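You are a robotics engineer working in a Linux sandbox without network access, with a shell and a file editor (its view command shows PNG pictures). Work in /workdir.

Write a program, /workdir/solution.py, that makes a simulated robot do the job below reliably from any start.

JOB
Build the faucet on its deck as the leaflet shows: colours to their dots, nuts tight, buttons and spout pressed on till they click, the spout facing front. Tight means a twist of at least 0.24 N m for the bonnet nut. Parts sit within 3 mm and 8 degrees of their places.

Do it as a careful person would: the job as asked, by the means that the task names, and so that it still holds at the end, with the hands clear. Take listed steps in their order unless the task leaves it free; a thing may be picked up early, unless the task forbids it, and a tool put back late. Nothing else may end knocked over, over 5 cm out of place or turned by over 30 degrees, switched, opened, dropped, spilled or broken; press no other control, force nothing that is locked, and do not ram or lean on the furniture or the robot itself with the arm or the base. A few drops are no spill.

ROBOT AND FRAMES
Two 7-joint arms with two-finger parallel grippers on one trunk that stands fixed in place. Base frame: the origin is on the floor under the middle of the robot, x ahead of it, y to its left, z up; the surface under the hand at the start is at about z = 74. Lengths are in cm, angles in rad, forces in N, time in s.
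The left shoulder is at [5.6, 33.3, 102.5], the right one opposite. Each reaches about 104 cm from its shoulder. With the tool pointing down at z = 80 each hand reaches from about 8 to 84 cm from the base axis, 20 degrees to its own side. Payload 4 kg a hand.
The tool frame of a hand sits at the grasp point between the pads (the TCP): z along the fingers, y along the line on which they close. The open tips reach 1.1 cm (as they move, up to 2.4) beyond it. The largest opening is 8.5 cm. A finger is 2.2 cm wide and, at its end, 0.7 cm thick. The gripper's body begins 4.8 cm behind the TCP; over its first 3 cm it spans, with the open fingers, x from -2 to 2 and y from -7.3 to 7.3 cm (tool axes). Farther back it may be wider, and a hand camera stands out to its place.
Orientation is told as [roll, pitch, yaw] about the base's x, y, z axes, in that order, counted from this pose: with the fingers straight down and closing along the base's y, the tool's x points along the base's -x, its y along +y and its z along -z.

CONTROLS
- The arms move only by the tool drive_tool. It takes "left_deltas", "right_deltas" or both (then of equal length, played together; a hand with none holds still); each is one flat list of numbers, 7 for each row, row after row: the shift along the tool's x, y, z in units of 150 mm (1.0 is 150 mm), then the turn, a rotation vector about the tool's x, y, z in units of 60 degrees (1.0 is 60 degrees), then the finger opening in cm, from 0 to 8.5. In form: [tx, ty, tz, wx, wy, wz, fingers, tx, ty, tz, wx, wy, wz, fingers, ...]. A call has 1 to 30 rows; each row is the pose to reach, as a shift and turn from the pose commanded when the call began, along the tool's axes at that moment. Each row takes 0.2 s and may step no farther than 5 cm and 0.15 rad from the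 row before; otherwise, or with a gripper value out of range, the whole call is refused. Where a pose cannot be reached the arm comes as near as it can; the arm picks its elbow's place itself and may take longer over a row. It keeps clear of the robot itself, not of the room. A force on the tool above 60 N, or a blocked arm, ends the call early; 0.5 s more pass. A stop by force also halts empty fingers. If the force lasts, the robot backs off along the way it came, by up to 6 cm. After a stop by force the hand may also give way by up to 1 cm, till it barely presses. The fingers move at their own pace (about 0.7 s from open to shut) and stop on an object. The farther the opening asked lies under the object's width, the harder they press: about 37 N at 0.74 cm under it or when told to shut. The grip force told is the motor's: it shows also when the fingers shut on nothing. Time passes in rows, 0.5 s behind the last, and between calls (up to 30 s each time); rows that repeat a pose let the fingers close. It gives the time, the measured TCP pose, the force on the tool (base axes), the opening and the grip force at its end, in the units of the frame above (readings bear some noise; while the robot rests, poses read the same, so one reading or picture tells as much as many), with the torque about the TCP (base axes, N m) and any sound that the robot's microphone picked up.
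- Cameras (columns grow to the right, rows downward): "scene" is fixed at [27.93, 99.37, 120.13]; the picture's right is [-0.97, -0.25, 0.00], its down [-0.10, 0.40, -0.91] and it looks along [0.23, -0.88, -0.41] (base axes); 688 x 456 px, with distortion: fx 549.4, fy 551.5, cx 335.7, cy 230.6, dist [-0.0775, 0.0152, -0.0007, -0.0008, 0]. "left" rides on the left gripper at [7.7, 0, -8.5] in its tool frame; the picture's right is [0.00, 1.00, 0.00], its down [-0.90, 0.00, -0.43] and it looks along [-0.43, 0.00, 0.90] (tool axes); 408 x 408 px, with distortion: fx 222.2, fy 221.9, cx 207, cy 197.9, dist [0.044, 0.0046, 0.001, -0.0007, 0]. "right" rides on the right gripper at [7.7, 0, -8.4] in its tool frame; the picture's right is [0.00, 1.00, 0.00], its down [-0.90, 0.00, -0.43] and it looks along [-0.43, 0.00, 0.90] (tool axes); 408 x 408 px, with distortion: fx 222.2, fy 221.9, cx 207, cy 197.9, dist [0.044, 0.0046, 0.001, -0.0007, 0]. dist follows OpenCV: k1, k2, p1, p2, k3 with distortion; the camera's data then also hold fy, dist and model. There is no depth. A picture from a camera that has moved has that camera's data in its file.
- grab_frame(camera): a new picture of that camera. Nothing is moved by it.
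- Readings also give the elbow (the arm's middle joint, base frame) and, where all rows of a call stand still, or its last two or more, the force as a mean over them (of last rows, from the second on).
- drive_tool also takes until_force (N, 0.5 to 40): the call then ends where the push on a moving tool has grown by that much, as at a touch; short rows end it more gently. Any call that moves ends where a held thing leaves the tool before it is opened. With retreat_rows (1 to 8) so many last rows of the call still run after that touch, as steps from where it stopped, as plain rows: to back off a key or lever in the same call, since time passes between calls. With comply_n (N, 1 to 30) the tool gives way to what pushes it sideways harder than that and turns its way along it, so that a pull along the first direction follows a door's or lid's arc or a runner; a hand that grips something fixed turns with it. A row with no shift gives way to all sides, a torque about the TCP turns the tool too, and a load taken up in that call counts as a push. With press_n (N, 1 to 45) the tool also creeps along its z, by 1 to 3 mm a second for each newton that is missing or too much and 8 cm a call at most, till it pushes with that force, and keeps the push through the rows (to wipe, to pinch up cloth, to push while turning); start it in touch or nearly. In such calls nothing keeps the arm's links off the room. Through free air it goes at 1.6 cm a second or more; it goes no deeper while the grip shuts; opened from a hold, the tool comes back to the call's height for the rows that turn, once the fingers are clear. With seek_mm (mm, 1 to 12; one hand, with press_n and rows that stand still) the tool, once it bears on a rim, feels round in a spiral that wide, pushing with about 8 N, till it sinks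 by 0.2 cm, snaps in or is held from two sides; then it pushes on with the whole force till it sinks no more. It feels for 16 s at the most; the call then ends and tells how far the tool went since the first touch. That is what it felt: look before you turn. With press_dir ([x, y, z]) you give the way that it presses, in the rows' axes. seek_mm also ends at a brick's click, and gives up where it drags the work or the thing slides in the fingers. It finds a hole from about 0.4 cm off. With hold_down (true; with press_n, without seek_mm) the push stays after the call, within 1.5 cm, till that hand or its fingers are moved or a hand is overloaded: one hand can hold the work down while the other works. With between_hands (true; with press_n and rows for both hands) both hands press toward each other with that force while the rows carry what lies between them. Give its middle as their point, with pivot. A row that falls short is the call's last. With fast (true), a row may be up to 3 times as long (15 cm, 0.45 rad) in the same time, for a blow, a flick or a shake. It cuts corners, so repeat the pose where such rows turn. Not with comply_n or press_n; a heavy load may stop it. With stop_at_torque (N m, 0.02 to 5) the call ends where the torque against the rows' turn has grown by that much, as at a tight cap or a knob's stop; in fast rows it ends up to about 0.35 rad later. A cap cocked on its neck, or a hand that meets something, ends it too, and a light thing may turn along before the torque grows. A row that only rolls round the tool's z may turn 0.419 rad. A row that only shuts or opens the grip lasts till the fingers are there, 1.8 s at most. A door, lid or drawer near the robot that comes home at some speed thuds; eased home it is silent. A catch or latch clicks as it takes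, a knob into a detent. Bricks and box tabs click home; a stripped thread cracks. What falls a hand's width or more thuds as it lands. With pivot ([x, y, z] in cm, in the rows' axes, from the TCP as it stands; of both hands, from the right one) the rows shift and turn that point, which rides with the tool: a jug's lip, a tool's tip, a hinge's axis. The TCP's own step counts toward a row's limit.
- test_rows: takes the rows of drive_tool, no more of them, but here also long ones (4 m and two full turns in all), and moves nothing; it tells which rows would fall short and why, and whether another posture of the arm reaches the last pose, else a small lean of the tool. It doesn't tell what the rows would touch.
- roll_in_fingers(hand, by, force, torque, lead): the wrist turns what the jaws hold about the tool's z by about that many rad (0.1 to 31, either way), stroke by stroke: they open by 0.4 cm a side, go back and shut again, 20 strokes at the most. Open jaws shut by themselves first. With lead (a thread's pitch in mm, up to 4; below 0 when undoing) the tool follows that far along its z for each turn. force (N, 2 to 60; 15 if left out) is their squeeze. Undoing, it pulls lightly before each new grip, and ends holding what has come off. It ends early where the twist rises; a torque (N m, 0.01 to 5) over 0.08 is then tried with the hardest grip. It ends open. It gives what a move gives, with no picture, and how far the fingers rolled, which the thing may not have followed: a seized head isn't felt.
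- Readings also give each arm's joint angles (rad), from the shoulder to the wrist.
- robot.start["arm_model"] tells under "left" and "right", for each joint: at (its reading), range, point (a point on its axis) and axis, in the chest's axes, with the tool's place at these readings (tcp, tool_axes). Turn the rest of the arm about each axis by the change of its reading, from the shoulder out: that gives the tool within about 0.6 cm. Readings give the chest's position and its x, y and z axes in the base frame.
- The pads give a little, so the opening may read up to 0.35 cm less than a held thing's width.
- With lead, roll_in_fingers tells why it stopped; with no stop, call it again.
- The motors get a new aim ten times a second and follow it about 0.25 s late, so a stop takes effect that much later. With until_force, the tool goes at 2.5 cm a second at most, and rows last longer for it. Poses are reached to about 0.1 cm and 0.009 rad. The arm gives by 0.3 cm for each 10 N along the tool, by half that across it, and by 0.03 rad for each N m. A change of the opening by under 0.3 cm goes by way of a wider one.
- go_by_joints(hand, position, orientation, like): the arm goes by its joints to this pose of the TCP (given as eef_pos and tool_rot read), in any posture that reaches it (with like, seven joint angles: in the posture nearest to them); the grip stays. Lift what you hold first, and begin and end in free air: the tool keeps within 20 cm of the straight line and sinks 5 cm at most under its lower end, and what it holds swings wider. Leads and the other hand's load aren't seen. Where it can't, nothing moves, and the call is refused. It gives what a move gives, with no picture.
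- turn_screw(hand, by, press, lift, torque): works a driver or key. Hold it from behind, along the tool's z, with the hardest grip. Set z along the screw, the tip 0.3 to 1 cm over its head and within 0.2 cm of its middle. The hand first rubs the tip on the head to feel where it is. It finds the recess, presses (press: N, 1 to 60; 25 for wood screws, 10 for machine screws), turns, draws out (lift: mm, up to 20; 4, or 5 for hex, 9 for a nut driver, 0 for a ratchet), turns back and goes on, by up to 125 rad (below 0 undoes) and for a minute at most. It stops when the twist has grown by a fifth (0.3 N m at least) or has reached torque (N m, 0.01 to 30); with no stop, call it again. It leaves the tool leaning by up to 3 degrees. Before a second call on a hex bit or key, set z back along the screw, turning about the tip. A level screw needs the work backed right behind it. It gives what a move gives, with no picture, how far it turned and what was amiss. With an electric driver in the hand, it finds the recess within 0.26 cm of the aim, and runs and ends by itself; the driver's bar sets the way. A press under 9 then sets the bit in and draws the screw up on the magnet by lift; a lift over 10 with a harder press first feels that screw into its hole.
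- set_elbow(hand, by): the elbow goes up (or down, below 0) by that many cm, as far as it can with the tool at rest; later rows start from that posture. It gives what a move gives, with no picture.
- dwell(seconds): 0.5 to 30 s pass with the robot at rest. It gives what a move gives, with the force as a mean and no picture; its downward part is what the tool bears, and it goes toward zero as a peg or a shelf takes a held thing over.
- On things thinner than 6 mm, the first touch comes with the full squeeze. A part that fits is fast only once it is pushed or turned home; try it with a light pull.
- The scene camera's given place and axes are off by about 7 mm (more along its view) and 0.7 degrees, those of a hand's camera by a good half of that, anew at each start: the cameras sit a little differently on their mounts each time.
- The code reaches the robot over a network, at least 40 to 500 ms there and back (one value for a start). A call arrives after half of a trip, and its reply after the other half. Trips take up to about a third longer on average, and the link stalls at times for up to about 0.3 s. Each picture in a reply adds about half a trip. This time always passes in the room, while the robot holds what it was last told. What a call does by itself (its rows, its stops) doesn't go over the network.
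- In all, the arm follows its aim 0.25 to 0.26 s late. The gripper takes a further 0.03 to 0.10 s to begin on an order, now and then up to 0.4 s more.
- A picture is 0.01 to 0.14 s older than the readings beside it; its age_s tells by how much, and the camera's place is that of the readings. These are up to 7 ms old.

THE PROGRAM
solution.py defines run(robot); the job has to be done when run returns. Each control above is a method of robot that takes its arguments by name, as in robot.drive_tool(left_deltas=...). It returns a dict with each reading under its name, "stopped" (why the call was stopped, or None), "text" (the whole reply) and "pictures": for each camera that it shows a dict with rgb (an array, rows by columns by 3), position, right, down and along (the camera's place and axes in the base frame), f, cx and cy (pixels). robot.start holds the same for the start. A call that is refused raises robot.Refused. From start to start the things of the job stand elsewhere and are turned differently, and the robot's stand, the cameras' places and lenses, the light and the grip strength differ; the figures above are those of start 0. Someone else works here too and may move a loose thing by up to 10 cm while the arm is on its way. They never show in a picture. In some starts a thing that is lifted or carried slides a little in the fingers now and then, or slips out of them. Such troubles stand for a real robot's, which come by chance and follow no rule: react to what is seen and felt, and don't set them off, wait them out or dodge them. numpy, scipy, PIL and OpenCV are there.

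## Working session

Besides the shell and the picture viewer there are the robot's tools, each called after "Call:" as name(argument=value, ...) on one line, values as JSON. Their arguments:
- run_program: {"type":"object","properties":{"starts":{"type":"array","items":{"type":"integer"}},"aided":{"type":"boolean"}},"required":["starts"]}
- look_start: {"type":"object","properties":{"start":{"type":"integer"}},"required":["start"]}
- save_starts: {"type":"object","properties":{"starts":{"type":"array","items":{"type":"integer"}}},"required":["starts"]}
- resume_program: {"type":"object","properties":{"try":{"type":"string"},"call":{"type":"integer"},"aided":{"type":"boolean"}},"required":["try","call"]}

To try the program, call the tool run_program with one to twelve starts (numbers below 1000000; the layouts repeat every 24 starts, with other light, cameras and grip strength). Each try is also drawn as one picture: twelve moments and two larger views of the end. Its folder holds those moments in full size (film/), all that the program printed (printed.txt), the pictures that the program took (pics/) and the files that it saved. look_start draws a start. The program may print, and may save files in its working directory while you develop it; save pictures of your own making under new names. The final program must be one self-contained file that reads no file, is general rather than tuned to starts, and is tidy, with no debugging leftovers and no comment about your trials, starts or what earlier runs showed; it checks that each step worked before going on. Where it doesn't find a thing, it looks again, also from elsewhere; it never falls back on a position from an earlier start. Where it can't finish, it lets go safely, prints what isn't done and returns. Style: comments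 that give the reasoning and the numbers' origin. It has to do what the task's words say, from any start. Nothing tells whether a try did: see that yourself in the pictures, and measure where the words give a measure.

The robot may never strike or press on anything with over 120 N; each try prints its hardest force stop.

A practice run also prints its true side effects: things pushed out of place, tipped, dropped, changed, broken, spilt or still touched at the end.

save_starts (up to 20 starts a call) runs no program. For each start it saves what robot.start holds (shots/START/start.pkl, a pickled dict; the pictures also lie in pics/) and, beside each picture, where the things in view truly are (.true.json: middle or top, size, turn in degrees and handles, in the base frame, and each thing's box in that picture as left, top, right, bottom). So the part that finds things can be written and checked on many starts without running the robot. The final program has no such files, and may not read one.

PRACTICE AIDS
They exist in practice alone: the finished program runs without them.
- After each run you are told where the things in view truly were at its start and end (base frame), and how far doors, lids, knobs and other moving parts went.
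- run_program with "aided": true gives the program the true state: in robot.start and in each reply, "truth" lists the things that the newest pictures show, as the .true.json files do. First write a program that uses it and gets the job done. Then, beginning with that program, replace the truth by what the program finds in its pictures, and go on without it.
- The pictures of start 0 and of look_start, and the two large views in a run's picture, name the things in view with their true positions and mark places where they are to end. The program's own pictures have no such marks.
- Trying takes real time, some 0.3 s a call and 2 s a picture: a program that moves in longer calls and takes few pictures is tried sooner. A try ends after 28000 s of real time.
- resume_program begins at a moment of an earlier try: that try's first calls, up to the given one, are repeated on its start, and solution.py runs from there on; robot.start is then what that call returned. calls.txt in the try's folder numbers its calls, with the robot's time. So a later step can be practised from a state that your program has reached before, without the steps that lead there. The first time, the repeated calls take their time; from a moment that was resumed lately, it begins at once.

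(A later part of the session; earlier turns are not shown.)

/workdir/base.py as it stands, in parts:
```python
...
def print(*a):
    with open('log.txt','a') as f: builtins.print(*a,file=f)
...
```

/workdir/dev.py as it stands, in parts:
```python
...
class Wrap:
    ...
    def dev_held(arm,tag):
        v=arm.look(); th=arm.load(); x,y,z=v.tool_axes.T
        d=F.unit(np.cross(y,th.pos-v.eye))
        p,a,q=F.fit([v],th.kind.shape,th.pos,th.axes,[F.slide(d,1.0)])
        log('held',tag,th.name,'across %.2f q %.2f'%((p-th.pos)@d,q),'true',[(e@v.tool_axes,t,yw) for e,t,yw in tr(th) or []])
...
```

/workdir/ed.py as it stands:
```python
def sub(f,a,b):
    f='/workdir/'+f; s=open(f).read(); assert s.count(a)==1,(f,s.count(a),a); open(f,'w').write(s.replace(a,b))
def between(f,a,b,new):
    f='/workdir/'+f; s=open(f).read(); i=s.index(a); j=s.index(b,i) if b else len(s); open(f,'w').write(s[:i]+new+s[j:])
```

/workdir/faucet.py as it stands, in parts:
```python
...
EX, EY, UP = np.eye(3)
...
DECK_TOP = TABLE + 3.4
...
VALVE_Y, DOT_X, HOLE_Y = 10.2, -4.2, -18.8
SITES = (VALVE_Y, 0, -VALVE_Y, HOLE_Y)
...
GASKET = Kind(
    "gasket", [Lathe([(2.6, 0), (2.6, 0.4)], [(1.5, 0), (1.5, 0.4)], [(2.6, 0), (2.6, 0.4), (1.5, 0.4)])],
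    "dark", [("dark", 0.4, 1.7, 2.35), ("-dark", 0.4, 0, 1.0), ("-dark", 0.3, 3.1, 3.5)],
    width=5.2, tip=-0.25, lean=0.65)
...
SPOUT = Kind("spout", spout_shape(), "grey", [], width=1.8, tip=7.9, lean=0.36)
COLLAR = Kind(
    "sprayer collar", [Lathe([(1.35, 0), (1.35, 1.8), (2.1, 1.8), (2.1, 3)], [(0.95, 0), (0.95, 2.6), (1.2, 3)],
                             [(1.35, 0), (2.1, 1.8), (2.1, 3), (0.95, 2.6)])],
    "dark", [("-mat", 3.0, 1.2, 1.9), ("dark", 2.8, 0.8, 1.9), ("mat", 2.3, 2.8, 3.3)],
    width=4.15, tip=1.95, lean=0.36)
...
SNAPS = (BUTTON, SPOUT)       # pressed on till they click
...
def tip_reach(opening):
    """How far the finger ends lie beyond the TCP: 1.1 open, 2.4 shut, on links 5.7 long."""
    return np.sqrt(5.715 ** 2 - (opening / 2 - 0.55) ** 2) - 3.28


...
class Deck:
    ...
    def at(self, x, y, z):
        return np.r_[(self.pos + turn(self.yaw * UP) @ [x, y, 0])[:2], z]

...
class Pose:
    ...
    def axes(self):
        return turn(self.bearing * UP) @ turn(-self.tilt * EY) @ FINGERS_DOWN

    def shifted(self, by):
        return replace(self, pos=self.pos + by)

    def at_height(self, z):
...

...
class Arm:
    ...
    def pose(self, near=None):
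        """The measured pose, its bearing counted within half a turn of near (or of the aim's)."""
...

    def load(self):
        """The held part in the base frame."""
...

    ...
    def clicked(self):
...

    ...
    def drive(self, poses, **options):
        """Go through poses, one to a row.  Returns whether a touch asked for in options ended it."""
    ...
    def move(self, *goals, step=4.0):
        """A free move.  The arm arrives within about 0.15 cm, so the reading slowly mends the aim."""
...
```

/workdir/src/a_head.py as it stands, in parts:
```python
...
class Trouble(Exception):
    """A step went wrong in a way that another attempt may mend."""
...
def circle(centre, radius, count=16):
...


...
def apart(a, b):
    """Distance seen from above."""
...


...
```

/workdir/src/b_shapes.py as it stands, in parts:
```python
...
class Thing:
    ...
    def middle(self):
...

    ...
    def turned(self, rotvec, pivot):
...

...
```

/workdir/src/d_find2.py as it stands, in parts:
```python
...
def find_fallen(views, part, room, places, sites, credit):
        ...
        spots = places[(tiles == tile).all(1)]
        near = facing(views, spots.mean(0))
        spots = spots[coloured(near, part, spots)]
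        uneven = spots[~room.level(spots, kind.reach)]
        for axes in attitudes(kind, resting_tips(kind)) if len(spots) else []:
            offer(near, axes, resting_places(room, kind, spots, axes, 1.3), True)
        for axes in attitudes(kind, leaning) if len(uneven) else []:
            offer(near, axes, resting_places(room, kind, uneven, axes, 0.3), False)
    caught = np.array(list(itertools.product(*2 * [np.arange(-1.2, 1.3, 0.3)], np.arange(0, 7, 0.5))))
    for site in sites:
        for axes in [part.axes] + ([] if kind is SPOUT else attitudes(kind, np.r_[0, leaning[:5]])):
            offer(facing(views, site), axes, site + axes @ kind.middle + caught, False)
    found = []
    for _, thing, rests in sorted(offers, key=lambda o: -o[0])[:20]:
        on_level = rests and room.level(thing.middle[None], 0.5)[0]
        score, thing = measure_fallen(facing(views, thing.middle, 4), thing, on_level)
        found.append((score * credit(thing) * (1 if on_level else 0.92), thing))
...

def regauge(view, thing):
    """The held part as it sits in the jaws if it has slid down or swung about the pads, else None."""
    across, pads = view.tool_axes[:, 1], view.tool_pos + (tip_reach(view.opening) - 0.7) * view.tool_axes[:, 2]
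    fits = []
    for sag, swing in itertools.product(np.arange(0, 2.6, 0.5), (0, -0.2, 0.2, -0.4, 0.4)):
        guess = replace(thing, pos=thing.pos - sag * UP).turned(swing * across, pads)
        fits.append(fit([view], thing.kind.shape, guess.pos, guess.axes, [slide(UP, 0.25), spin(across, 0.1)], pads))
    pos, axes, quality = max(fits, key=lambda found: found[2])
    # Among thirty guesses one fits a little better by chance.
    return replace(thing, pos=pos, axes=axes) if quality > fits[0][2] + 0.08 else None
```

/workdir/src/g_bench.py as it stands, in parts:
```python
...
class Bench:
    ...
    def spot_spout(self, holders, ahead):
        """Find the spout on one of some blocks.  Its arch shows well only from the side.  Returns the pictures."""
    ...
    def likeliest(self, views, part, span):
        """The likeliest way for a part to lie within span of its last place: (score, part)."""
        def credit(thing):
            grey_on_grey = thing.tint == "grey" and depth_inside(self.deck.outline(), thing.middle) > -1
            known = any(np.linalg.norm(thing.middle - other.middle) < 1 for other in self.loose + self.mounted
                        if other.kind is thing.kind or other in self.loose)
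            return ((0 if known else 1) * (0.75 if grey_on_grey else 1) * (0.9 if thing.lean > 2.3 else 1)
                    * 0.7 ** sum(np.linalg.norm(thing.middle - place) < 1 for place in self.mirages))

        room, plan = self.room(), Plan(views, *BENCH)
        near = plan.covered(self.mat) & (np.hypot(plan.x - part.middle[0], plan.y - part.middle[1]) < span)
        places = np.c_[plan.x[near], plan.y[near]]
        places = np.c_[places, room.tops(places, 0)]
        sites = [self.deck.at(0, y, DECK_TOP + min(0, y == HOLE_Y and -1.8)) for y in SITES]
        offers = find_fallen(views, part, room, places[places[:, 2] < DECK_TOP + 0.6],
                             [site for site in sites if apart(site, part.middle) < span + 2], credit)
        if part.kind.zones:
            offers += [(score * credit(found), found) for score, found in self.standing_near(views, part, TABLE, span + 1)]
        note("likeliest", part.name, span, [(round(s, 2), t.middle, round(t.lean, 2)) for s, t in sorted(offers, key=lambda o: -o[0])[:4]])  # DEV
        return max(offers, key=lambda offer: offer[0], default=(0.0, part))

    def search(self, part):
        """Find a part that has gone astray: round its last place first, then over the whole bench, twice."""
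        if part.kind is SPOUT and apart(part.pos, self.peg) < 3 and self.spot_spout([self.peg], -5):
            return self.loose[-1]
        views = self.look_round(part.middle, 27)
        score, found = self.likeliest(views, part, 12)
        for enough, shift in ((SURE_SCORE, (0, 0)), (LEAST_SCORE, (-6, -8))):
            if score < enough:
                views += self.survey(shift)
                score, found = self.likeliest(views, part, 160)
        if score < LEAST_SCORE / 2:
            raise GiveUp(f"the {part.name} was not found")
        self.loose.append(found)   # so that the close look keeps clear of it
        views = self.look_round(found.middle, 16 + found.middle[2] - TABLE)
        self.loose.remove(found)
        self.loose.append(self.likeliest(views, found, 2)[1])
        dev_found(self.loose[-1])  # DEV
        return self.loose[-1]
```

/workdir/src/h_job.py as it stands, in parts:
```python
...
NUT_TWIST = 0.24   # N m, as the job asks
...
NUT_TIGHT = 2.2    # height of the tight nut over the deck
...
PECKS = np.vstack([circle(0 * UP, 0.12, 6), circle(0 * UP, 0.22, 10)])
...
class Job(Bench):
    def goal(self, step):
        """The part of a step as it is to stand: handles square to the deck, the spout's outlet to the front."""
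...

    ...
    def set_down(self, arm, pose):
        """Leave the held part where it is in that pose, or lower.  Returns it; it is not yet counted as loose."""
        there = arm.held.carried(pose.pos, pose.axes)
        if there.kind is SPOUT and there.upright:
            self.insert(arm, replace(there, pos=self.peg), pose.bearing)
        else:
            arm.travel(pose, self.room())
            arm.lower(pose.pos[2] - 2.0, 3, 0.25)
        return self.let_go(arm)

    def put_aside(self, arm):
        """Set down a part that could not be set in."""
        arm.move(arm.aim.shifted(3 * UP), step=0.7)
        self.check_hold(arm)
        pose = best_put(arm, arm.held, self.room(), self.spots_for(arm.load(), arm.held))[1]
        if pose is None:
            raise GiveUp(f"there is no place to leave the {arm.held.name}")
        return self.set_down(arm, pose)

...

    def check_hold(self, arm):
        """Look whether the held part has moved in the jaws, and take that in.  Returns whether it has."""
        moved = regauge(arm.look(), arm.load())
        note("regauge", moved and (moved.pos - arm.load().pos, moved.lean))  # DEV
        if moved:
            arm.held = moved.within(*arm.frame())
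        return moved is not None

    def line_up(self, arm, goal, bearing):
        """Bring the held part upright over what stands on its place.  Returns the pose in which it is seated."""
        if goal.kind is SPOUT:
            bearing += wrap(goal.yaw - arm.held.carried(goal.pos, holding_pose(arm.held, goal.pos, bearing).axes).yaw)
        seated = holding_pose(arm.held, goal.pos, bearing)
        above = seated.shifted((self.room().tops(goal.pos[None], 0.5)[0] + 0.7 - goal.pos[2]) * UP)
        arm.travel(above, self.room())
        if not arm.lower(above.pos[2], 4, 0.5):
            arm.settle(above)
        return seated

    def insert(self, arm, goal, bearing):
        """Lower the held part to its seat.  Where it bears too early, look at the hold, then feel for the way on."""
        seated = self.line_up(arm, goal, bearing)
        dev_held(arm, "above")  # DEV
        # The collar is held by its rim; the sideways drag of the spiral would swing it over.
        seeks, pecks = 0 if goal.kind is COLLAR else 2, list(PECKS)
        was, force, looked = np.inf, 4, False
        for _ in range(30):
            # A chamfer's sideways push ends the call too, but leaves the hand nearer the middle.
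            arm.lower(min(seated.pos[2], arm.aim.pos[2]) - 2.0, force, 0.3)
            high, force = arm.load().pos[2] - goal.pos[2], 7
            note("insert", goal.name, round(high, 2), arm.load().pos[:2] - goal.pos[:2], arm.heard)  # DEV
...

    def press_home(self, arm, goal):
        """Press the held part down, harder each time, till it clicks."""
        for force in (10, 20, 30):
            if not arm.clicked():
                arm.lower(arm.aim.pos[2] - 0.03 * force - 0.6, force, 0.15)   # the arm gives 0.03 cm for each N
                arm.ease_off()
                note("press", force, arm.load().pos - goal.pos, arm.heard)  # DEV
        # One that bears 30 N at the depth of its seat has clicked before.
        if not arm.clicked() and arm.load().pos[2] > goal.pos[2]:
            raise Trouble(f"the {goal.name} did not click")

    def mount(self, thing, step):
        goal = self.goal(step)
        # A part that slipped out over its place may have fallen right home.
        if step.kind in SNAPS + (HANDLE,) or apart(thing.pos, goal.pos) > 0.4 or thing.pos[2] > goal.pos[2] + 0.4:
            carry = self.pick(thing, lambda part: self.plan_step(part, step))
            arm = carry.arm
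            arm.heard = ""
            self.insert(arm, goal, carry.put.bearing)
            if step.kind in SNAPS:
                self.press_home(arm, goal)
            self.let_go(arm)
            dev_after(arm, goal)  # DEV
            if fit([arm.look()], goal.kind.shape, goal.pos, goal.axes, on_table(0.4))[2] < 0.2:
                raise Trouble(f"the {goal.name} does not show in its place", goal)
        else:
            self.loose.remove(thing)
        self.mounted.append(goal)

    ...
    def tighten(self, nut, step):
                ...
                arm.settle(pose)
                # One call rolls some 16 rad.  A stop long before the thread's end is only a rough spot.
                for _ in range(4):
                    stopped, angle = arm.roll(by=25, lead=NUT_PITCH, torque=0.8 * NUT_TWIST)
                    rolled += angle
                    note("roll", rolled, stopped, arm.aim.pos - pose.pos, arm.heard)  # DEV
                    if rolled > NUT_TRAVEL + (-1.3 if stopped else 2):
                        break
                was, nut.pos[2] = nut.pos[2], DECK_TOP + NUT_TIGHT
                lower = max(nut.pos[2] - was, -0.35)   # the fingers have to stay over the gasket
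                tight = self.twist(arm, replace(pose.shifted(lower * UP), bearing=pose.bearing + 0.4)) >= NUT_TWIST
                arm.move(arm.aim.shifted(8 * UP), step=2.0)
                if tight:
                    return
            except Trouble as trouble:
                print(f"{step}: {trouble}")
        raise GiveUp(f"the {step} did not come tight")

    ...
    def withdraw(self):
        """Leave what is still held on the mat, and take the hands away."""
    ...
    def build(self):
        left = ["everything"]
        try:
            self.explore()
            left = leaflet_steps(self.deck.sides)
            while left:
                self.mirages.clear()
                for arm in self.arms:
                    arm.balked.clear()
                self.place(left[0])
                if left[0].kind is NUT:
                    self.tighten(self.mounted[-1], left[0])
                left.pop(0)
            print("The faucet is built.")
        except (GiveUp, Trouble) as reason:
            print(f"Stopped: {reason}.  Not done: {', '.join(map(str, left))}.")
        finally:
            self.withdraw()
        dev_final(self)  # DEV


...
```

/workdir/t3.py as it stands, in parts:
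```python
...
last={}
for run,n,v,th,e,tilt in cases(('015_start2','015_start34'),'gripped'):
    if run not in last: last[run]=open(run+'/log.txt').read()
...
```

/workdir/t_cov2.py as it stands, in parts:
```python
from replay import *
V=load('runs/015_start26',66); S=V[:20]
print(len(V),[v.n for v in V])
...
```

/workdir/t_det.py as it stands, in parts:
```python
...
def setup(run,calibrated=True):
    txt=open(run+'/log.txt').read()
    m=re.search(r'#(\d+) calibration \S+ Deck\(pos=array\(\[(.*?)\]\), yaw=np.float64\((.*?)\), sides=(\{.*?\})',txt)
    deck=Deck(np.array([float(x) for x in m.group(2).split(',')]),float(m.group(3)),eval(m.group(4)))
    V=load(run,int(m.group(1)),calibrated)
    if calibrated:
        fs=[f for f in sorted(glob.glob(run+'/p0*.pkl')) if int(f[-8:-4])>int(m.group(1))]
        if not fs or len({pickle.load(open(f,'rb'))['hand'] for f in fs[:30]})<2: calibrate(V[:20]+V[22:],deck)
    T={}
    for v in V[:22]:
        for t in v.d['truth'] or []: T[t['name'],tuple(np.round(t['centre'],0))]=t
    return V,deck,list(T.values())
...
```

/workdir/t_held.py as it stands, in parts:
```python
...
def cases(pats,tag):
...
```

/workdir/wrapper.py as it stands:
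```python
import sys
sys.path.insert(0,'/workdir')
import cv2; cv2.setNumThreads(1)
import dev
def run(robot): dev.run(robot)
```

```bash
cd /workdir && python3 - <<'EOF'
from ed import *
sub('src/h_job.py','arm.load().pos[2] > goal.pos[2]:','arm.load().pos[2] > goal.pos[2] + 0.1:')
sub('src/h_job.py','''            arm.heard = ""
            self.insert''','''            self.insert''')
sub('src/h_job.py','''        seated = self.line_up(arm, goal, bearing)
        dev_held''','''        seated, arm.heard = self.line_up(arm, goal, bearing), ""
        dev_held''')
sub('src/h_job.py','''                was, nut.pos[2] = nut.pos[2], DECK_TOP + NUT_TIGHT
                lower = max(nut.pos[2] - was, -0.35)   # the fingers have to stay over the gasket
                tight = self.twist(arm, replace(pose.shifted(lower * UP), bearing=pose.bearing + 0.4)) >= NUT_TWIST
                arm.move(arm.aim.shifted(8 * UP), step=2.0)
                if tight:
                    return
''','''                # The nut has sunk by its three turns; the stroke is set evenly about the free bearing.
                twist = self.twist(arm, replace(pose.shifted(-0.35 * UP), bearing=pose.bearing + 0.4))
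                arm.move(arm.aim.shifted(8 * UP), step=2.0)
                if twist >= NUT_TWIST:
                    nut.pos[2] = DECK_TOP + NUT_TIGHT
                    return
''')
sub('src/h_job.py','''        except (GiveUp, Trouble) as reason:
''','''        except Exception as reason:   # whatever it is, the hands have to let go and come away
            note("CRASH" if not isinstance(reason, GiveUp) else "!giveup", __import__("traceback").format_exc())  # DEV
''')
sub('src/h_job.py','''        finally:
            self.withdraw()
''','''        self.withdraw()
''')
sub('src/g_bench.py','''        sites = [self.deck.at(0, y, DECK_TOP + min(0, y == HOLE_Y and -1.8)) for y in SITES]
''','''        sites = [self.deck.at(0, y, DECK_TOP - 1.8 if y == HOLE_Y else DECK_TOP) for y in SITES]
        sites += self.pedestals if part.kind is GASKET else []
''')
sub('src/d_find2.py','np.arange(0, 7, 0.5))))','np.arange(0, 8.1, 0.5))))')
sub('src/g_bench.py','''        if part.kind is SPOUT and apart(part.pos, self.peg) < 3 and self.spot_spout([self.peg], -5):
            return self.loose[-1]
''','''        if part.kind is SPOUT and apart(part.pos, self.peg) < 3 and self.spot_spout([self.peg, *circle(self.peg, 7, 4)], -5):
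            self.peg = self.loose[-1].pos
            return self.loose[-1]
''')
EOF
sh build.sh; grep -h " spout \[" runs/01[345]*/log.txt | sed 's/array//g; s/np.float64//g' | cut -c1-170 | awk '{print $(NF-3),$(NF-2),$(NF-1),$NF}' | sort | uniq -c | sort -k2 | head -50 | tr '\n' ';'
cat > t_reg.py <<'EOF'
from t_held import *
import cv2; cv2.setNumThreads(1)
rng=np.random.default_rng(0); R={}
for i,(run,n,v,th,e,tilt) in enumerate(cases(('015_start3','015_start2'),'above')):
    if i%2!=int(sys.argv[1]) or (tilt or 0)>10: continue
    t0=time.process_time(); m=regauge(v,th); dt=time.process_time()-t0
    across, pads = v.tool_axes[:, 1], v.tool_pos + (tip_reach(v.opening) - 0.7) * v.tool_axes[:, 2]
    sag=rng.uniform(0.6,min(2,th.kind.height-th.kind.tip)) if th.kind.height-th.kind.tip>0.8 else 0; sw=rng.choice([0,0.3,-0.3]) if sag else 0.3
    b=th.turned(-sw*across,pads); b=replace(b,pos=b.pos+sag*UP); m2=regauge(v,b)
    ok=m2 is not None and np.linalg.norm(m2.pos-th.pos)<0.45 and np.arccos(min(1,m2.axes[:,2]@th.axes[:,2]))<0.12
    R.setdefault(th.kind.name,[]).append((m is not None, ok, m2 is not None and not ok,dt))
    if m is not None: print('FP',run,n,th.name,m.pos-th.pos,round(m.lean,2))
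for k,r in R.items(): print(k,len(r),'fp/ok/wrong',np.sum(r,0)[:3],'cpu',np.mean(r,0)[3].round(1))
EOF
(python3 t_reg.py 0 > /tmp/r0.txt &  python3 t_reg.py 1 > /tmp/r1.txt; wait); cat /tmp/r0.txt /tmp/r1.txt
```

```text
      1 (-3.0245719490555243), ([0., 0., 1.]));      1 (-3.029791160364845), ([0., 0., 1.]));      1 (3.0480849341443825), ([-0., 0., 1.]));      2 ([-0.01, -0.01, 1. ]));      1 ([-0.02, 0.01, 1. ]));      2 ([-0.03, -0.01, 1. ]));      1 ([-0.03, 0.01, 1. ]));      1 ([-0.04, -0.01, 1. ]));      1 ([-0.04, 0.01, 1. ]));      1 ([-0.05, -0.01, 1. ]));      1 ([-0.06, -0.01, 1. ]));      1 ([-0.07, -0.01, 1. ]));      1 ([0.02, 0.01, 1. ]));      6 -0. , 1. ]));      7 0. , 1. ]));      1 0.06, -0.02, 1. ]));FP runs/015_start25 115 gasket [-0.18  0.2  -0.53] 0.23
FP runs/015_start32 341 spout [ 2.12 -0.01 -2.5 ] 0.19
FP runs/015_start35 229 blue cartridge [ 0.18 -0.16 -0.75] 0.04
FP runs/015_start38 284 blue index button [ 0.92  0.16 -0.97] 0.52
gasket 15 fp/ok/wrong [ 1. 12.  0.] cpu 0.8
bonnet nut 8 fp/ok/wrong [0. 8. 0.] cpu 0.7
cross handle 7 fp/ok/wrong [0. 6. 0.] cpu 1.2
cartridge 9 fp/ok/wrong [1. 2. 3.] cpu 0.5
valve cover 8 fp/ok/wrong [0. 7. 1.] cpu 0.7
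swivel bush 3 fp/ok/wrong [0. 3. 0.] cpu 0.5
spout 3 fp/ok/wrong [1. 0. 1.] cpu 1.2
side sprayer 4 fp/ok/wrong [0. 3. 1.] cpu 0.7
index button 7 fp/ok/wrong [1. 1. 6.] cpu 0.3
spout flange 5 fp/ok/wrong [0. 4. 0.] cpu 1.1
sprayer collar 5 fp/ok/wrong [0. 4. 0.] cpu 0.8
FP runs/015_start33 113 gasket [-0.34 -0.14 -0.49] 0.3
FP runs/015_start34 126 red cartridge [ 1.03 -0.52 -0.41] 0.19
FP runs/015_start34 386 side sprayer [-4.2  -0.81  1.26] 0.5
FP runs/015_start35 404 side sprayer [-3.66 -0.48  1.11] 0.43
FP runs/015_start38 331 spout [-3.35  0.09 -1.21] 0.31
gasket 12 fp/ok/wrong [1. 7. 1.] cpu 0.8
cartridge 8 fp/ok/wrong [1. 1. 5.] cpu 0.5
valve cover 8 fp/ok/wrong [0. 7. 0.] cpu 0.8
index button 10 fp/ok/wrong [0. 4. 6.] cpu 0.3
bonnet nut 9 fp/ok/wrong [0. 9. 0.] cpu 0.7
spout flange 3 fp/ok/wrong [0. 3. 0.] cpu 1.1
sprayer collar 3 fp/ok/wrong [0. 1. 2.] cpu 0.7
cross handle 5 fp/ok/wrong [0. 4. 0.] cpu 1.2
swivel bush 5 fp/ok/wrong [0. 3. 2.] cpu 0.6
spout 5 fp/ok/wrong [1. 0. 3.] cpu 1.2
side sprayer 5 fp/ok/wrong [2. 1. 2.] cpu 0.8
```

```bash
cd /workdir && python3 summ.py 009 010 011 012 013 014 2>/dev/null | grep -v "CRASH\|^  File\|^    \|END\|missing\|press\|calib" | grep "==\|true \[((\|left the\|thud\|PRINT" | cut -c1-210 | awk '/^==/{h=$0;next} /PRINT done/{next} {if(h){print h;h=""};print}' | grep -v "gasket across\|0\.0[0-9], *-\?0\.0[0-9], *-\?0\.0[0-9]" | head -70
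```

```text
== runs/010_start0 seeks 0
drive r t 256.6 [70.54, -25.29, 99.85] [0.0, -0.005, 2.361] err [ 0.04 -0.29 -0.15] F [-0.2, -0.6, 0.5] T [0.0, -0.02, 0.01] w 2.45 0.1 stopped in row 10 (right hand): the held thing left the tool; the commande
== runs/011_start0 seeks 0
drive r t 254.0 [70.66, -25.15, 100.01] [-0.002, -0.003, 2.358] err [ 0.16 -0.15  0.01] F [0.2, 0.5, 0.6] T [0.0, -0.03, 0.0] w 1.86 0.0 stopped in row 10 (right hand): the held thing left the tool; the command
== runs/012_start0 seeks 10
446.4 #151 held above valve cover across 0.62 q 0.20 true [(([-0.03, -0.05,  1.8 ]), 0, -114.0)]
505.7 #159 PRINT valve cover at the left valve: the valve cover did not go on
864.1 #281   . drive r 20  [65.32, -22.13, 80.13] [-0.002, 0.0, -2.496] F [-0.3, 2.9, 2.2] w 1.8 0.1 stopped in row 12 (right hand): the held thing left the tool
864.1 #281 PRINT cross handle at the right valve: the part left the fingers
== runs/012_start19 seeks 7
== runs/013_start4 seeks 2
1106.2 #349 PRINT side sprayer at the sprayer hole: the part is not in sight
1160.2 #371 PRINT side sprayer at the sprayer hole: the part is not in sight
1212.3 #393 PRINT side sprayer at the sprayer hole: the part is not in sight
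1264.5 #415 PRINT NOT DONE side sprayer at the sprayer hole
== runs/013_start6 seeks 4
358.9 #92 PRINT red cartridge at the left valve: the part is not in sight
== runs/013_start7 seeks 5
1001.5 #313   . drive r 25  [53.2, -38.37, 80.73] [-0.002, 0.005, -2.576] F [0.7, 2.5, 0.2] w 3.68 0.1 stopped in row 7 (right hand): the held thing left the tool
1001.5 #313 PRINT spout flange at the middle post: the part left the fingers
```

```bash
cd /workdir && python3 - <<'EOF'
from ed import *
between('src/d_find2.py','\n\ndef regauge(',None,'')
between('src/h_job.py','    def check_hold(self','    def line_up','')
sub('src/h_job.py','''        self.check_hold(arm)
        pose = best_put''','''        pose = best_put''')
sub('src/h_job.py','"""Set down a part that could not be set in."""','"""Set down a part that could not be set in; it may have slid in the jaws, and a new grip mends that."""')
sub('src/h_job.py','self.insert(arm, replace(there, pos=self.peg), pose.bearing)','self.insert(arm, replace(there, pos=self.peg), pose.bearing, slack=2.5)   # it slides down the rest')
between('src/h_job.py','    def insert(self','    def press_home','''    def insert(self, arm, goal, bearing, slack=0.45):
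        """Lower the held part to within slack of its seat; wherever it bears too early, feel for the way on."""
        seated, arm.heard = self.line_up(arm, goal, bearing), ""
        dev_held(arm, "above")  # DEV
        # The collar is held by its rim; the sideways drag of the spiral would swing it over.
        seeks, pecks = 0 if goal.kind is COLLAR else 2, list(PECKS)
        was, force = np.inf, 4
        for _ in range(30):
            # A chamfer's sideways push ends the call too, but leaves the hand nearer the middle.
            arm.lower(min(seated.pos[2], arm.aim.pos[2]) - 2.0, force, 0.3)
            high, force = arm.load().pos[2] - goal.pos[2], 7
            note("insert", goal.name, round(high, 2), arm.load().pos[:2] - goal.pos[:2], arm.heard)  # DEV
            if high < slack or (goal.kind in SNAPS and arm.clicked()):
                return
            if high < was - 0.1:
                was = high
            elif seeks:
                arm.drive([arm.aim], press_n=20 if goal.kind is SPOUT else 8,   # the spout clicks at up to 17 N
                          seek_mm=4, press_dir=(-UP @ arm.aim.axes).tolist())
                arm.aim, seeks = arm.pose(), seeks - 1
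            elif pecks:
                lifted = arm.aim.shifted(0.3 * UP)
                arm.drive([lifted] + 3 * [seated.shifted(pecks.pop(0)).at_height(lifted.pos[2])])
                force = 3
            else:
                break
        raise Trouble(f"the {goal.name} did not go on")

''')
EOF
sh build.sh; cp wrapper.py solution.py; python3 -c "import faucet"
```

```text
(no output)
```

Call:
run_program(starts=[13,15,16,17,18,21,25,33], aided=true)

```text
start 13: the program ran to its end; ended at 1210 s after 461 calls; force stops 0; side effects: none; picture: runs/020_start13/film.png
truly, at the start (base frame, cm): faucet display deck middle [57.2, -4.3, 78.7], turned -89.0 degrees; base gasket middle [68.7, 5.0, 75.6], turned -87.0 degrees; base gasket middle [69.2, -3.8, 75.6], turned -87.0 degrees; base gasket middle [69.6, -12.6, 75.6], turned -87.0 degrees; red cartridge middle [44.7, 1.6, 77.6], turned -38.0 degrees; valve cover middle [83.8, 30.2, 76.3], turned -157.0 degrees; cross handle middle [71.9, -24.6, 75.0], turned 112.0 degrees; blue cartridge middle [69.7, 44.2, 77.6], turned 176.0 degrees; valve cover middle [68.5, 19.5, 76.3], turned 179.0 degrees; cross handle middle [85.4, -28.5, 75.0], turned -64.0 degrees; spout flange middle [64.9, -33.7, 74.7], turned -101.0 degrees; swivel bush middle [69.4, -44.3, 75.0], turned 159.0 degrees; sprayer collar middle [34.6, -8.5, 75.5], turned -176.0 degrees; side sprayer middle [45.1, -5.9, 79.4], turned 153.0 degrees; bonnet nut middle [60.9, 32.0, 74.8], turned -168.0 degrees; red index button middle [69.4, 34.8, 74.7], turned 108.0 degrees
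truly, at the end (base frame, cm): faucet display deck middle [57.2, -4.3, 78.7], turned -89.0 degrees; base gasket middle [57.3, -10.6, 77.6], turned -72.0 degrees; base gasket middle [57.1, -0.4, 77.6], turned -101.0 degrees; cross handle middle [57.1, 9.9, 83.5], turned -89.0 degrees; blue cartridge middle [57.3, -10.5, 81.8], turned 126.0 degrees; valve cover middle [57.1, 10.0, 80.1], turned 167.0 degrees; cross handle middle [85.4, -28.5, 75.0], turned -64.0 degrees; spout flange middle [64.9, -33.7, 74.7], turned -101.0 degrees; swivel bush middle [69.4, -44.3, 75.0], turned 159.0 degrees; sprayer collar middle [34.6, -8.5, 75.5], turned -176.0 degrees; side sprayer middle [45.1, -5.9, 79.4], turned 153.0 degrees; red index button middle [57.1, 9.9, 85.2], turned 127.0 degrees; bonnet nut middle [57.3, -10.5, 80.4], turned 33.0 degrees; blue index button middle [64.6, 38.5, 74.7], turned 93.0 degrees; gooseneck spout middle [55.0, -50.6, 82.3], turned -89.0 degrees; spout holder middle [57.3, -50.5, 76.3], turned -89.0 degrees

start 15: the program ran to its end; ended at 1068 s after 495 calls; force stops 0; side effects: none; picture: runs/020_start15/film.png
truly, at the start (base frame, cm): faucet display deck middle [58.2, -9.9, 78.7], turned -92.0 degrees; base gasket middle [72.9, -0.9, 75.6], turned -101.0 degrees; base gasket middle [71.3, -9.6, 75.6], turned -101.0 degrees; base gasket middle [69.7, -18.2, 75.6], turned -101.0 degrees; red cartridge middle [71.2, 12.2, 77.6], turned 139.0 degrees; valve cover middle [50.7, 19.9, 76.3], turned -46.0 degrees; cross handle middle [73.6, -36.3, 75.0], turned 9.0 degrees; blue cartridge middle [47.6, 26.8, 77.6], turned 58.0 degrees; valve cover middle [80.0, 29.2, 76.3], turned 152.0 degrees; cross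 handle middle [46.4, -33.8, 75.0], turned -94.0 degrees; spout flange middle [47.5, -51.3, 74.7], turned 126.0 degrees; swivel bush middle [70.8, -28.3, 75.0], turned 180.0 degrees; sprayer collar middle [64.4, -53.2, 75.5], turned -174.0 degrees; side sprayer middle [87.9, -38.7, 79.4], turned -134.0 degrees; bonnet nut middle [77.8, 20.0, 74.8], turned -11.0 degrees; red index button middle [63.8, 39.8, 74.7], turned 158.0 degrees
truly, at the end (base frame, cm): faucet display deck middle [58.3, -9.9, 78.7], turned -92.0 degrees; base gasket middle [58.3, -6.0, 77.6], turned -93.0 degrees; valve cover middle [58.7, 4.3, 80.1], turned -44.0 degrees; cross handle middle [58.1, -16.1, 83.5], turned 89.0 degrees; valve cover middle [58.1, -16.1, 80.1], turned 112.0 degrees; cross handle middle [58.6, 4.3, 83.5], turned -92.0 degrees; spout flange middle [58.4, -5.9, 78.5], turned -169.0 degrees; swivel bush middle [58.4, -5.9, 79.2], turned -138.0 degrees; sprayer collar middle [57.8, -24.7, 77.1], turned -101.0 degrees; side sprayer middle [57.8, -24.7, 81.6], turned -121.0 degrees; red index button middle [58.6, 4.3, 85.2], turned 123.0 degrees; blue index button middle [58.1, -16.1, 85.2], turned 35.0 degrees; gooseneck spout middle [54.0, -5.8, 87.3], turned -92.0 degrees; sprayer holder middle [60.0, -38.5, 75.0], turned -90.0 degrees; cartridge holder middle [60.0, 21.5, 74.8], turned -90.0 degrees

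start 16: the program ran to its end; ended at 1141 s after 525 calls; force stops 0; side effects: none; picture: runs/020_start16/film.png
truly, at the start (base frame, cm): faucet display deck middle [56.6, -7.4, 78.7], turned -90.0 degrees; base gasket middle [67.2, 0.8, 75.6], turned -81.0 degrees; base gasket middle [68.6, -7.9, 75.6], turned -81.0 degrees; base gasket middle [69.9, -16.6, 75.6], turned -81.0 degrees; red cartridge middle [40.5, -0.4, 77.6], turned -129.0 degrees; valve cover middle [82.8, 36.3, 76.3], turned -95.0 degrees; cross handle middle [70.5, -35.0, 75.0], turned -90.0 degrees; blue cartridge middle [41.2, 14.5, 77.6], turned -164.0 degrees; valve cover middle [82.1, 18.4, 76.3], turned 31.0 degrees; cross handle middle [67.7, -44.3, 75.0], turned 13.0 degrees; spout flange middle [50.7, -53.3, 74.7], turned 85.0 degrees; swivel bush middle [68.9, -26.2, 75.0], turned -21.0 degrees; sprayer collar middle [38.0, -40.9, 75.5], turned -86.0 degrees; side sprayer middle [45.7, -33.8, 79.4], turned -89.0 degrees; bonnet nut middle [69.3, 24.8, 74.8], turned 80.0 degrees; red index button middle [82.4, 28.5, 74.7], turned 67.0 degrees
truly, at the end (base frame, cm): faucet display deck middle [56.6, -7.4, 78.7], turned -90.0 degrees; base gasket middle [56.7, -13.6, 77.6], turned -60.0 degrees; base gasket middle [56.6, -3.4, 77.6], turned -28.0 degrees; base gasket middle [56.6, 6.8, 77.6], turned -87.0 degrees; valve cover middle [56.6, -13.5, 80.1], turned -145.0 degrees; cross handle middle [56.6, 6.8, 83.5], turned 0.0 degrees; valve cover middle [56.6, 6.9, 80.1], turned 15.0 degrees; cross handle middle [56.7, -13.6, 83.5], turned 0.0 degrees; spout flange middle [56.6, -3.5, 78.5], turned 173.0 degrees; swivel bush middle [56.6, -3.4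, 79.2], turned 18.0 degrees; sprayer collar middle [38.0, -40.9, 75.5], turned -86.0 degrees; side sprayer middle [45.7, -33.8, 79.4], turned -89.0 degrees; red index button middle [56.6, 6.8, 85.2], turned 44.0 degrees; blue index button middle [56.7, -13.6, 85.2], turned 80.0 degrees; gooseneck spout middle [65.3, -58.2, 75.2], turned 17.0 degrees; sprayer holder middle [55.0, -38.5, 75.0], turned -90.0 degrees

start 17: the program ran to its end; ended at 1060 s after 481 calls; force stops 0; side effects: none; picture: runs/020_start17/film.png
truly, at the start (base frame, cm): faucet display deck middle [55.5, -3.3, 78.7], turned -89.0 degrees; base gasket middle [71.4, 6.8, 75.6], turned -105.0 degrees; base gasket middle [69.1, -1.7, 75.6], turned -105.0 degrees; base gasket middle [66.8, -10.1, 75.6], turned -105.0 degrees; red cartridge middle [43.1, 19.6, 77.6], turned 63.0 degrees; valve cover middle [78.3, 33.3, 76.3], turned 166.0 degrees; cross handle middle [69.9, -27.1, 75.0], turned 49.0 degrees; blue cartridge middle [65.0, 14.3, 77.6], turned -86.0 degrees; valve cover middle [63.1, 45.1, 76.3], turned 138.0 degrees; cross handle middle [82.3, -36.7, 75.0], turned 119.0 degrees; spout flange middle [36.0, -26.3, 74.7], turned -99.0 degrees; swivel bush middle [81.9, -48.2, 75.0], turned 41.0 degrees; sprayer collar middle [67.7, -40.1, 75.5], turned -100.0 degrees; side sprayer middle [32.9, -18.0, 79.4], turned 29.0 degrees; bonnet nut middle [68.8, 24.3, 74.8], turned 87.0 degrees; red index button middle [64.5, 32.8, 74.7], turned 120.0 degrees
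truly, at the end (base frame, cm): faucet display deck middle [55.5, -3.3, 78.7], turned -89.0 degrees; base gasket middle [55.5, 0.8, 77.6], turned -99.0 degrees; valve cover middle [55.5, -9.4, 80.1], turned 125.0 degrees; cross handle middle [55.3, 10.9, 83.5], turned 91.0 degrees; valve cover middle [55.2, 11.0, 80.1], turned 103.0 degrees; cross handle middle [55.6, -9.5, 83.5], turned -179.0 degrees; spout flange middle [55.5, 0.7, 78.5], turned -32.0 degrees; swivel bush middle [55.5, 0.7, 79.2], turned 101.0 degrees; sprayer collar middle [55.8, -18.1, 77.1], turned -31.0 degrees; side sprayer middle [55.8, -18.1, 81.6], turned 17.0 degrees; red index button middle [55.3, 10.9, 85.2], turned 96.0 degrees; blue index button middle [55.6, -9.4, 85.2], turned 48.0 degrees; gooseneck spout middle [51.1, 0.7, 87.3], turned -89.0 degrees; sprayer holder middle [55.0, -33.5, 75.0], turned -90.0 degrees; number four tile middle [48.0, -78.4, 78.2], turned -90.0 degrees; spout holder middle [67.6, -53.1, 76.3], turned -117.0 degrees

start 18: the program ran to its end; ended at 1863 s after 718 calls; force stops 0; side effects: none; picture: runs/020_start18/film.png
truly, at the start (base frame, cm): faucet display deck middle [62.9, -4.7, 78.7], turned -93.0 degrees; base gasket middle [76.6, 1.6, 75.6], turned -93.0 degrees; base gasket middle [76.2, -7.2, 75.6], turned -93.0 degrees; base gasket middle [75.8, -16.0, 75.6], turned -93.0 degrees; red cartridge middle [78.0, 41.7, 77.6], turned 20.0 degrees; valve cover middle [50.5, 28.2, 76.3], turned -79.0 degrees; cross handle middle [71.7, -31.9, 75.0], turned 173.0 degrees; blue cartridge middle [89.8, 24.0, 77.6], turned 147.0 degrees; valve cover middle [57.2, 46.2, 76.3], turned 156.0 degrees; cross handle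 middle [91.1, -34.6, 75.0], turned 17.0 degrees; spout flange middle [39.6, -4.4, 74.7], turned 114.0 degrees; swivel bush middle [44.9, -40.5, 75.0], turned 179.0 degrees; sprayer collar middle [49.0, -3.5, 75.5], turned 86.0 degrees; side sprayer middle [44.0, -27.6, 79.4], turned -46.0 degrees; bonnet nut middle [70.3, 28.7, 74.8], turned 98.0 degrees; red index button middle [76.7, 24.5, 74.7], turned 125.0 degrees
truly, at the end (base frame, cm): faucet display deck middle [62.9, -4.7, 78.7], turned -93.0 degrees; base gasket middle [63.2, -0.7, 77.6], turned -83.0 degrees; valve cover middle [63.6, 9.5, 80.1], turned -95.0 degrees; cross handle middle [63.7, 9.4, 83.5], turned 176.0 degrees; valve cover middle [62.5, -10.9, 80.1], turned 82.0 degrees; cross handle middle [62.6, -10.9, 83.5], turned 87.0 degrees; spout flange middle [63.2, -0.7, 78.5], turned 119.0 degrees; swivel bush middle [63.1, -0.8, 79.2], turned -126.0 degrees; sprayer collar middle [62.1, -19.5, 77.1], turned 54.0 degrees; side sprayer middle [62.1, -19.5, 81.6], turned -41.0 degrees; red index button middle [63.7, 9.4, 85.2], turned 110.0 degrees; blue index button middle [62.6, -10.9, 85.2], turned -61.0 degrees; gooseneck spout middle [58.8, -0.5, 87.3], turned -93.0 degrees; sprayer holder middle [60.0, -33.5, 75.0], turned -90.0 degrees; number four tile middle [53.0, -78.4, 78.2], turned -90.0 degrees; cartridge holder middle [60.0, 26.5, 74.8], turned -90.0 degrees

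start 21: the program ran to its end; ended at 2411 s after 802 calls; force stops 0; side effects: none; picture: runs/020_start21/film.png
truly, at the start (base frame, cm): faucet display deck middle [62.4, -1.3, 78.7], turned -89.0 degrees; base gasket middle [73.7, 8.6, 75.6], turned -92.0 degrees; base gasket middle [73.3, -0.1, 75.6], turned -92.0 degrees; base gasket middle [72.9, -8.9, 75.6], turned -92.0 degrees; red cartridge middle [56.3, 41.0, 77.6], turned -81.0 degrees; valve cover middle [76.6, 21.8, 76.3], turned 70.0 degrees; cross handle middle [87.6, -33.2, 75.0], turned 83.0 degrees; blue cartridge middle [49.2, -3.1, 77.6], turned -175.0 degrees; valve cover middle [48.3, 25.1, 76.3], turned -152.0 degrees; cross handle middle [77.1, -33.9, 75.0], turned -9.0 degrees; spout flange middle [73.7, -24.6, 74.7], turned -112.0 degrees; swivel bush middle [52.4, -22.6, 75.0], turned -124.0 degrees; sprayer collar middle [45.1, -24.5, 75.5], turned 7.0 degrees; side sprayer middle [70.0, -34.6, 79.4], turned -99.0 degrees; bonnet nut middle [67.3, 32.3, 74.8], turned 157.0 degrees; red index button middle [78.3, 40.6, 74.7], turned 115.0 degrees
truly, at the end (base frame, cm): faucet display deck middle [62.4, -1.3, 78.7], turned -89.0 degrees; base gasket middle [62.2, 12.9, 77.6], turned -108.0 degrees; base gasket middle [62.5, -7.4, 77.6], turned -80.0 degrees; base gasket middle [62.2, 2.7, 77.6], turned -66.0 degrees; red cartridge middle [62.2, 12.9, 81.8], turned -110.0 degrees; valve cover middle [76.6, 21.8, 76.3], turned 70.0 degrees; cross handle middle [87.6, -33.2, 75.0], turned 83.0 degrees; blue cartridge middle [49.2, -3.1, 77.6], turned -175.0 degrees; valve cover middle [48.3, 12.1, 76.5], turned -170.0 degrees; cross handle middle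 [77.1, -33.9, 75.0], turned -9.0 degrees; swivel bush middle [52.4, -22.6, 75.0], turned -124.0 degrees; sprayer collar middle [45.1, -24.5, 75.5], turned 7.0 degrees; side sprayer middle [70.0, -34.6, 79.4], turned -99.0 degrees; bonnet nut middle [67.3, 32.3, 74.8], turned 157.0 degrees; red index button middle [78.3, 40.6, 74.7], turned 115.0 degrees; bonnet nut middle [62.2, 12.9, 80.4], turned 60.0 degrees

start 25: the program ran to its end; ended at 1097 s after 495 calls; force stops 0; side effects: none; picture: runs/020_start25/film.png
truly, at the start (base frame, cm): faucet display deck middle [60.4, 3.5, 78.7], turned -89.0 degrees; base gasket middle [74.8, 11.2, 75.6], turned -94.0 degrees; base gasket middle [74.2, 2.4, 75.6], turned -94.0 degrees; base gasket middle [73.5, -6.4, 75.6], turned -94.0 degrees; red cartridge middle [78.2, 20.9, 77.6], turned -115.0 degrees; valve cover middle [75.1, 34.0, 76.3], turned -61.0 degrees; cross handle middle [91.5, -28.8, 75.0], turned -122.0 degrees; blue cartridge middle [45.4, -0.7, 77.6], turned 74.0 degrees; valve cover middle [42.2, 26.7, 76.3], turned -94.0 degrees; cross handle middle [77.5, -31.4, 75.0], turned -120.0 degrees; spout flange middle [71.8, -17.8, 74.7], turned 79.0 degrees; swivel bush middle [46.7, -29.8, 75.0], turned -161.0 degrees; sprayer collar middle [48.2, -17.7, 75.5], turned 35.0 degrees; side sprayer middle [49.3, -10.4, 79.4], turned -83.0 degrees; bonnet nut middle [70.5, 21.8, 74.8], turned 127.0 degrees; red index button middle [77.7, 40.3, 74.7], turned -28.0 degrees
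truly, at the end (base frame, cm): faucet display deck middle [60.4, 3.5, 78.7], turned -89.0 degrees; base gasket middle [60.2, 17.8, 77.6], turned -106.0 degrees; base gasket middle [60.3, 7.5, 77.6], turned -79.0 degrees; valve cover middle [60.4, -2.6, 80.1], turned -95.0 degrees; cross handle middle [60.4, -2.7, 83.5], turned -90.0 degrees; valve cover middle [60.1, 17.8, 80.1], turned -99.0 degrees; cross handle middle [60.2, 17.7, 83.5], turned -90.0 degrees; spout flange middle [60.3, 7.5, 78.5], turned 118.0 degrees; swivel bush middle [60.3, 7.5, 79.2], turned -123.0 degrees; sprayer collar middle [60.5, -11.3, 77.1], turned 36.0 degrees; side sprayer middle [60.5, -11.3, 81.6], turned -89.0 degrees; red index button middle [60.2, 17.7, 85.2], turned -94.0 degrees; blue index button middle [60.4, -2.6, 85.2], turned 106.0 degrees; gooseneck spout middle [56.0, 7.5, 87.3], turned -89.0 degrees; number four tile middle [53.0, -73.4, 78.2], turned -90.0 degrees; number zero tile middle [53.0, -79.0, 78.2], turned -90.0 degrees

start 33: the program ran to its end; ended at 1210 s after 525 calls; force stops 0; side effects: none; picture: runs/020_start33/film.png
truly, at the start (base frame, cm): faucet display deck middle [56.5, -6.2, 78.7], turned -93.0 degrees; base gasket middle [71.1, -0.2, 75.6], turned -87.0 degrees; base gasket middle [71.5, -9.0, 75.6], turned -87.0 degrees; base gasket middle [72.0, -17.8, 75.6], turned -87.0 degrees; red cartridge middle [82.7, 35.0, 77.6], turned -27.0 degrees; valve cover middle [71.9, 44.7, 76.3], turned 167.0 degrees; cross handle middle [69.5, -32.2, 75.0], turned 87.0 degrees; blue cartridge middle [44.9, -18.0, 77.6], turned -180.0 degrees; valve cover middle [73.6, 25.7, 76.3], turned -24.0 degrees; cross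 handle middle [33.8, -28.5, 75.0], turned -156.0 degrees; spout flange middle [76.8, -41.0, 74.7], turned 113.0 degrees; swivel bush middle [62.6, -43.3, 75.0], turned 107.0 degrees; sprayer collar middle [45.3, -26.0, 75.5], turned -164.0 degrees; side sprayer middle [48.7, -47.9, 79.4], turned -121.0 degrees; bonnet nut middle [63.8, 25.2, 74.8], turned 87.0 degrees; red index button middle [57.8, 33.3, 74.7], turned -36.0 degrees
truly, at the end (base frame, cm): faucet display deck middle [56.5, -6.2, 78.7], turned -93.0 degrees; base gasket middle [56.2, -12.4, 77.6], turned -76.0 degrees; base gasket middle [56.7, -2.2, 77.6], turned -74.0 degrees; base gasket middle [57.1, 8.0, 77.6], turned -92.0 degrees; valve cover middle [56.2, -12.5, 80.1], turned 116.0 degrees; cross handle middle [56.2, -12.4, 83.5], turned 87.0 degrees; valve cover middle [57.1, 8.0, 80.1], turned -43.0 degrees; cross handle middle [57.2, 7.9, 83.5], turned -93.0 degrees; spout flange middle [56.6, -2.2, 78.5], turned 166.0 degrees; swivel bush middle [56.7, -2.2, 79.2], turned 165.0 degrees; sprayer collar middle [55.9, -21.1, 77.1], turned -107.0 degrees; side sprayer middle [55.9, -21.1, 81.6], turned -89.0 degrees; red index button middle [57.2, 7.9, 85.2], turned -63.0 degrees; blue index button middle [56.2, -12.4, 85.2], turned 29.0 degrees; gooseneck spout middle [52.4, -2.1, 87.3], turned -92.0 degrees; sprayer holder middle [55.0, -38.5, 75.0], turned -90.0 degrees
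```

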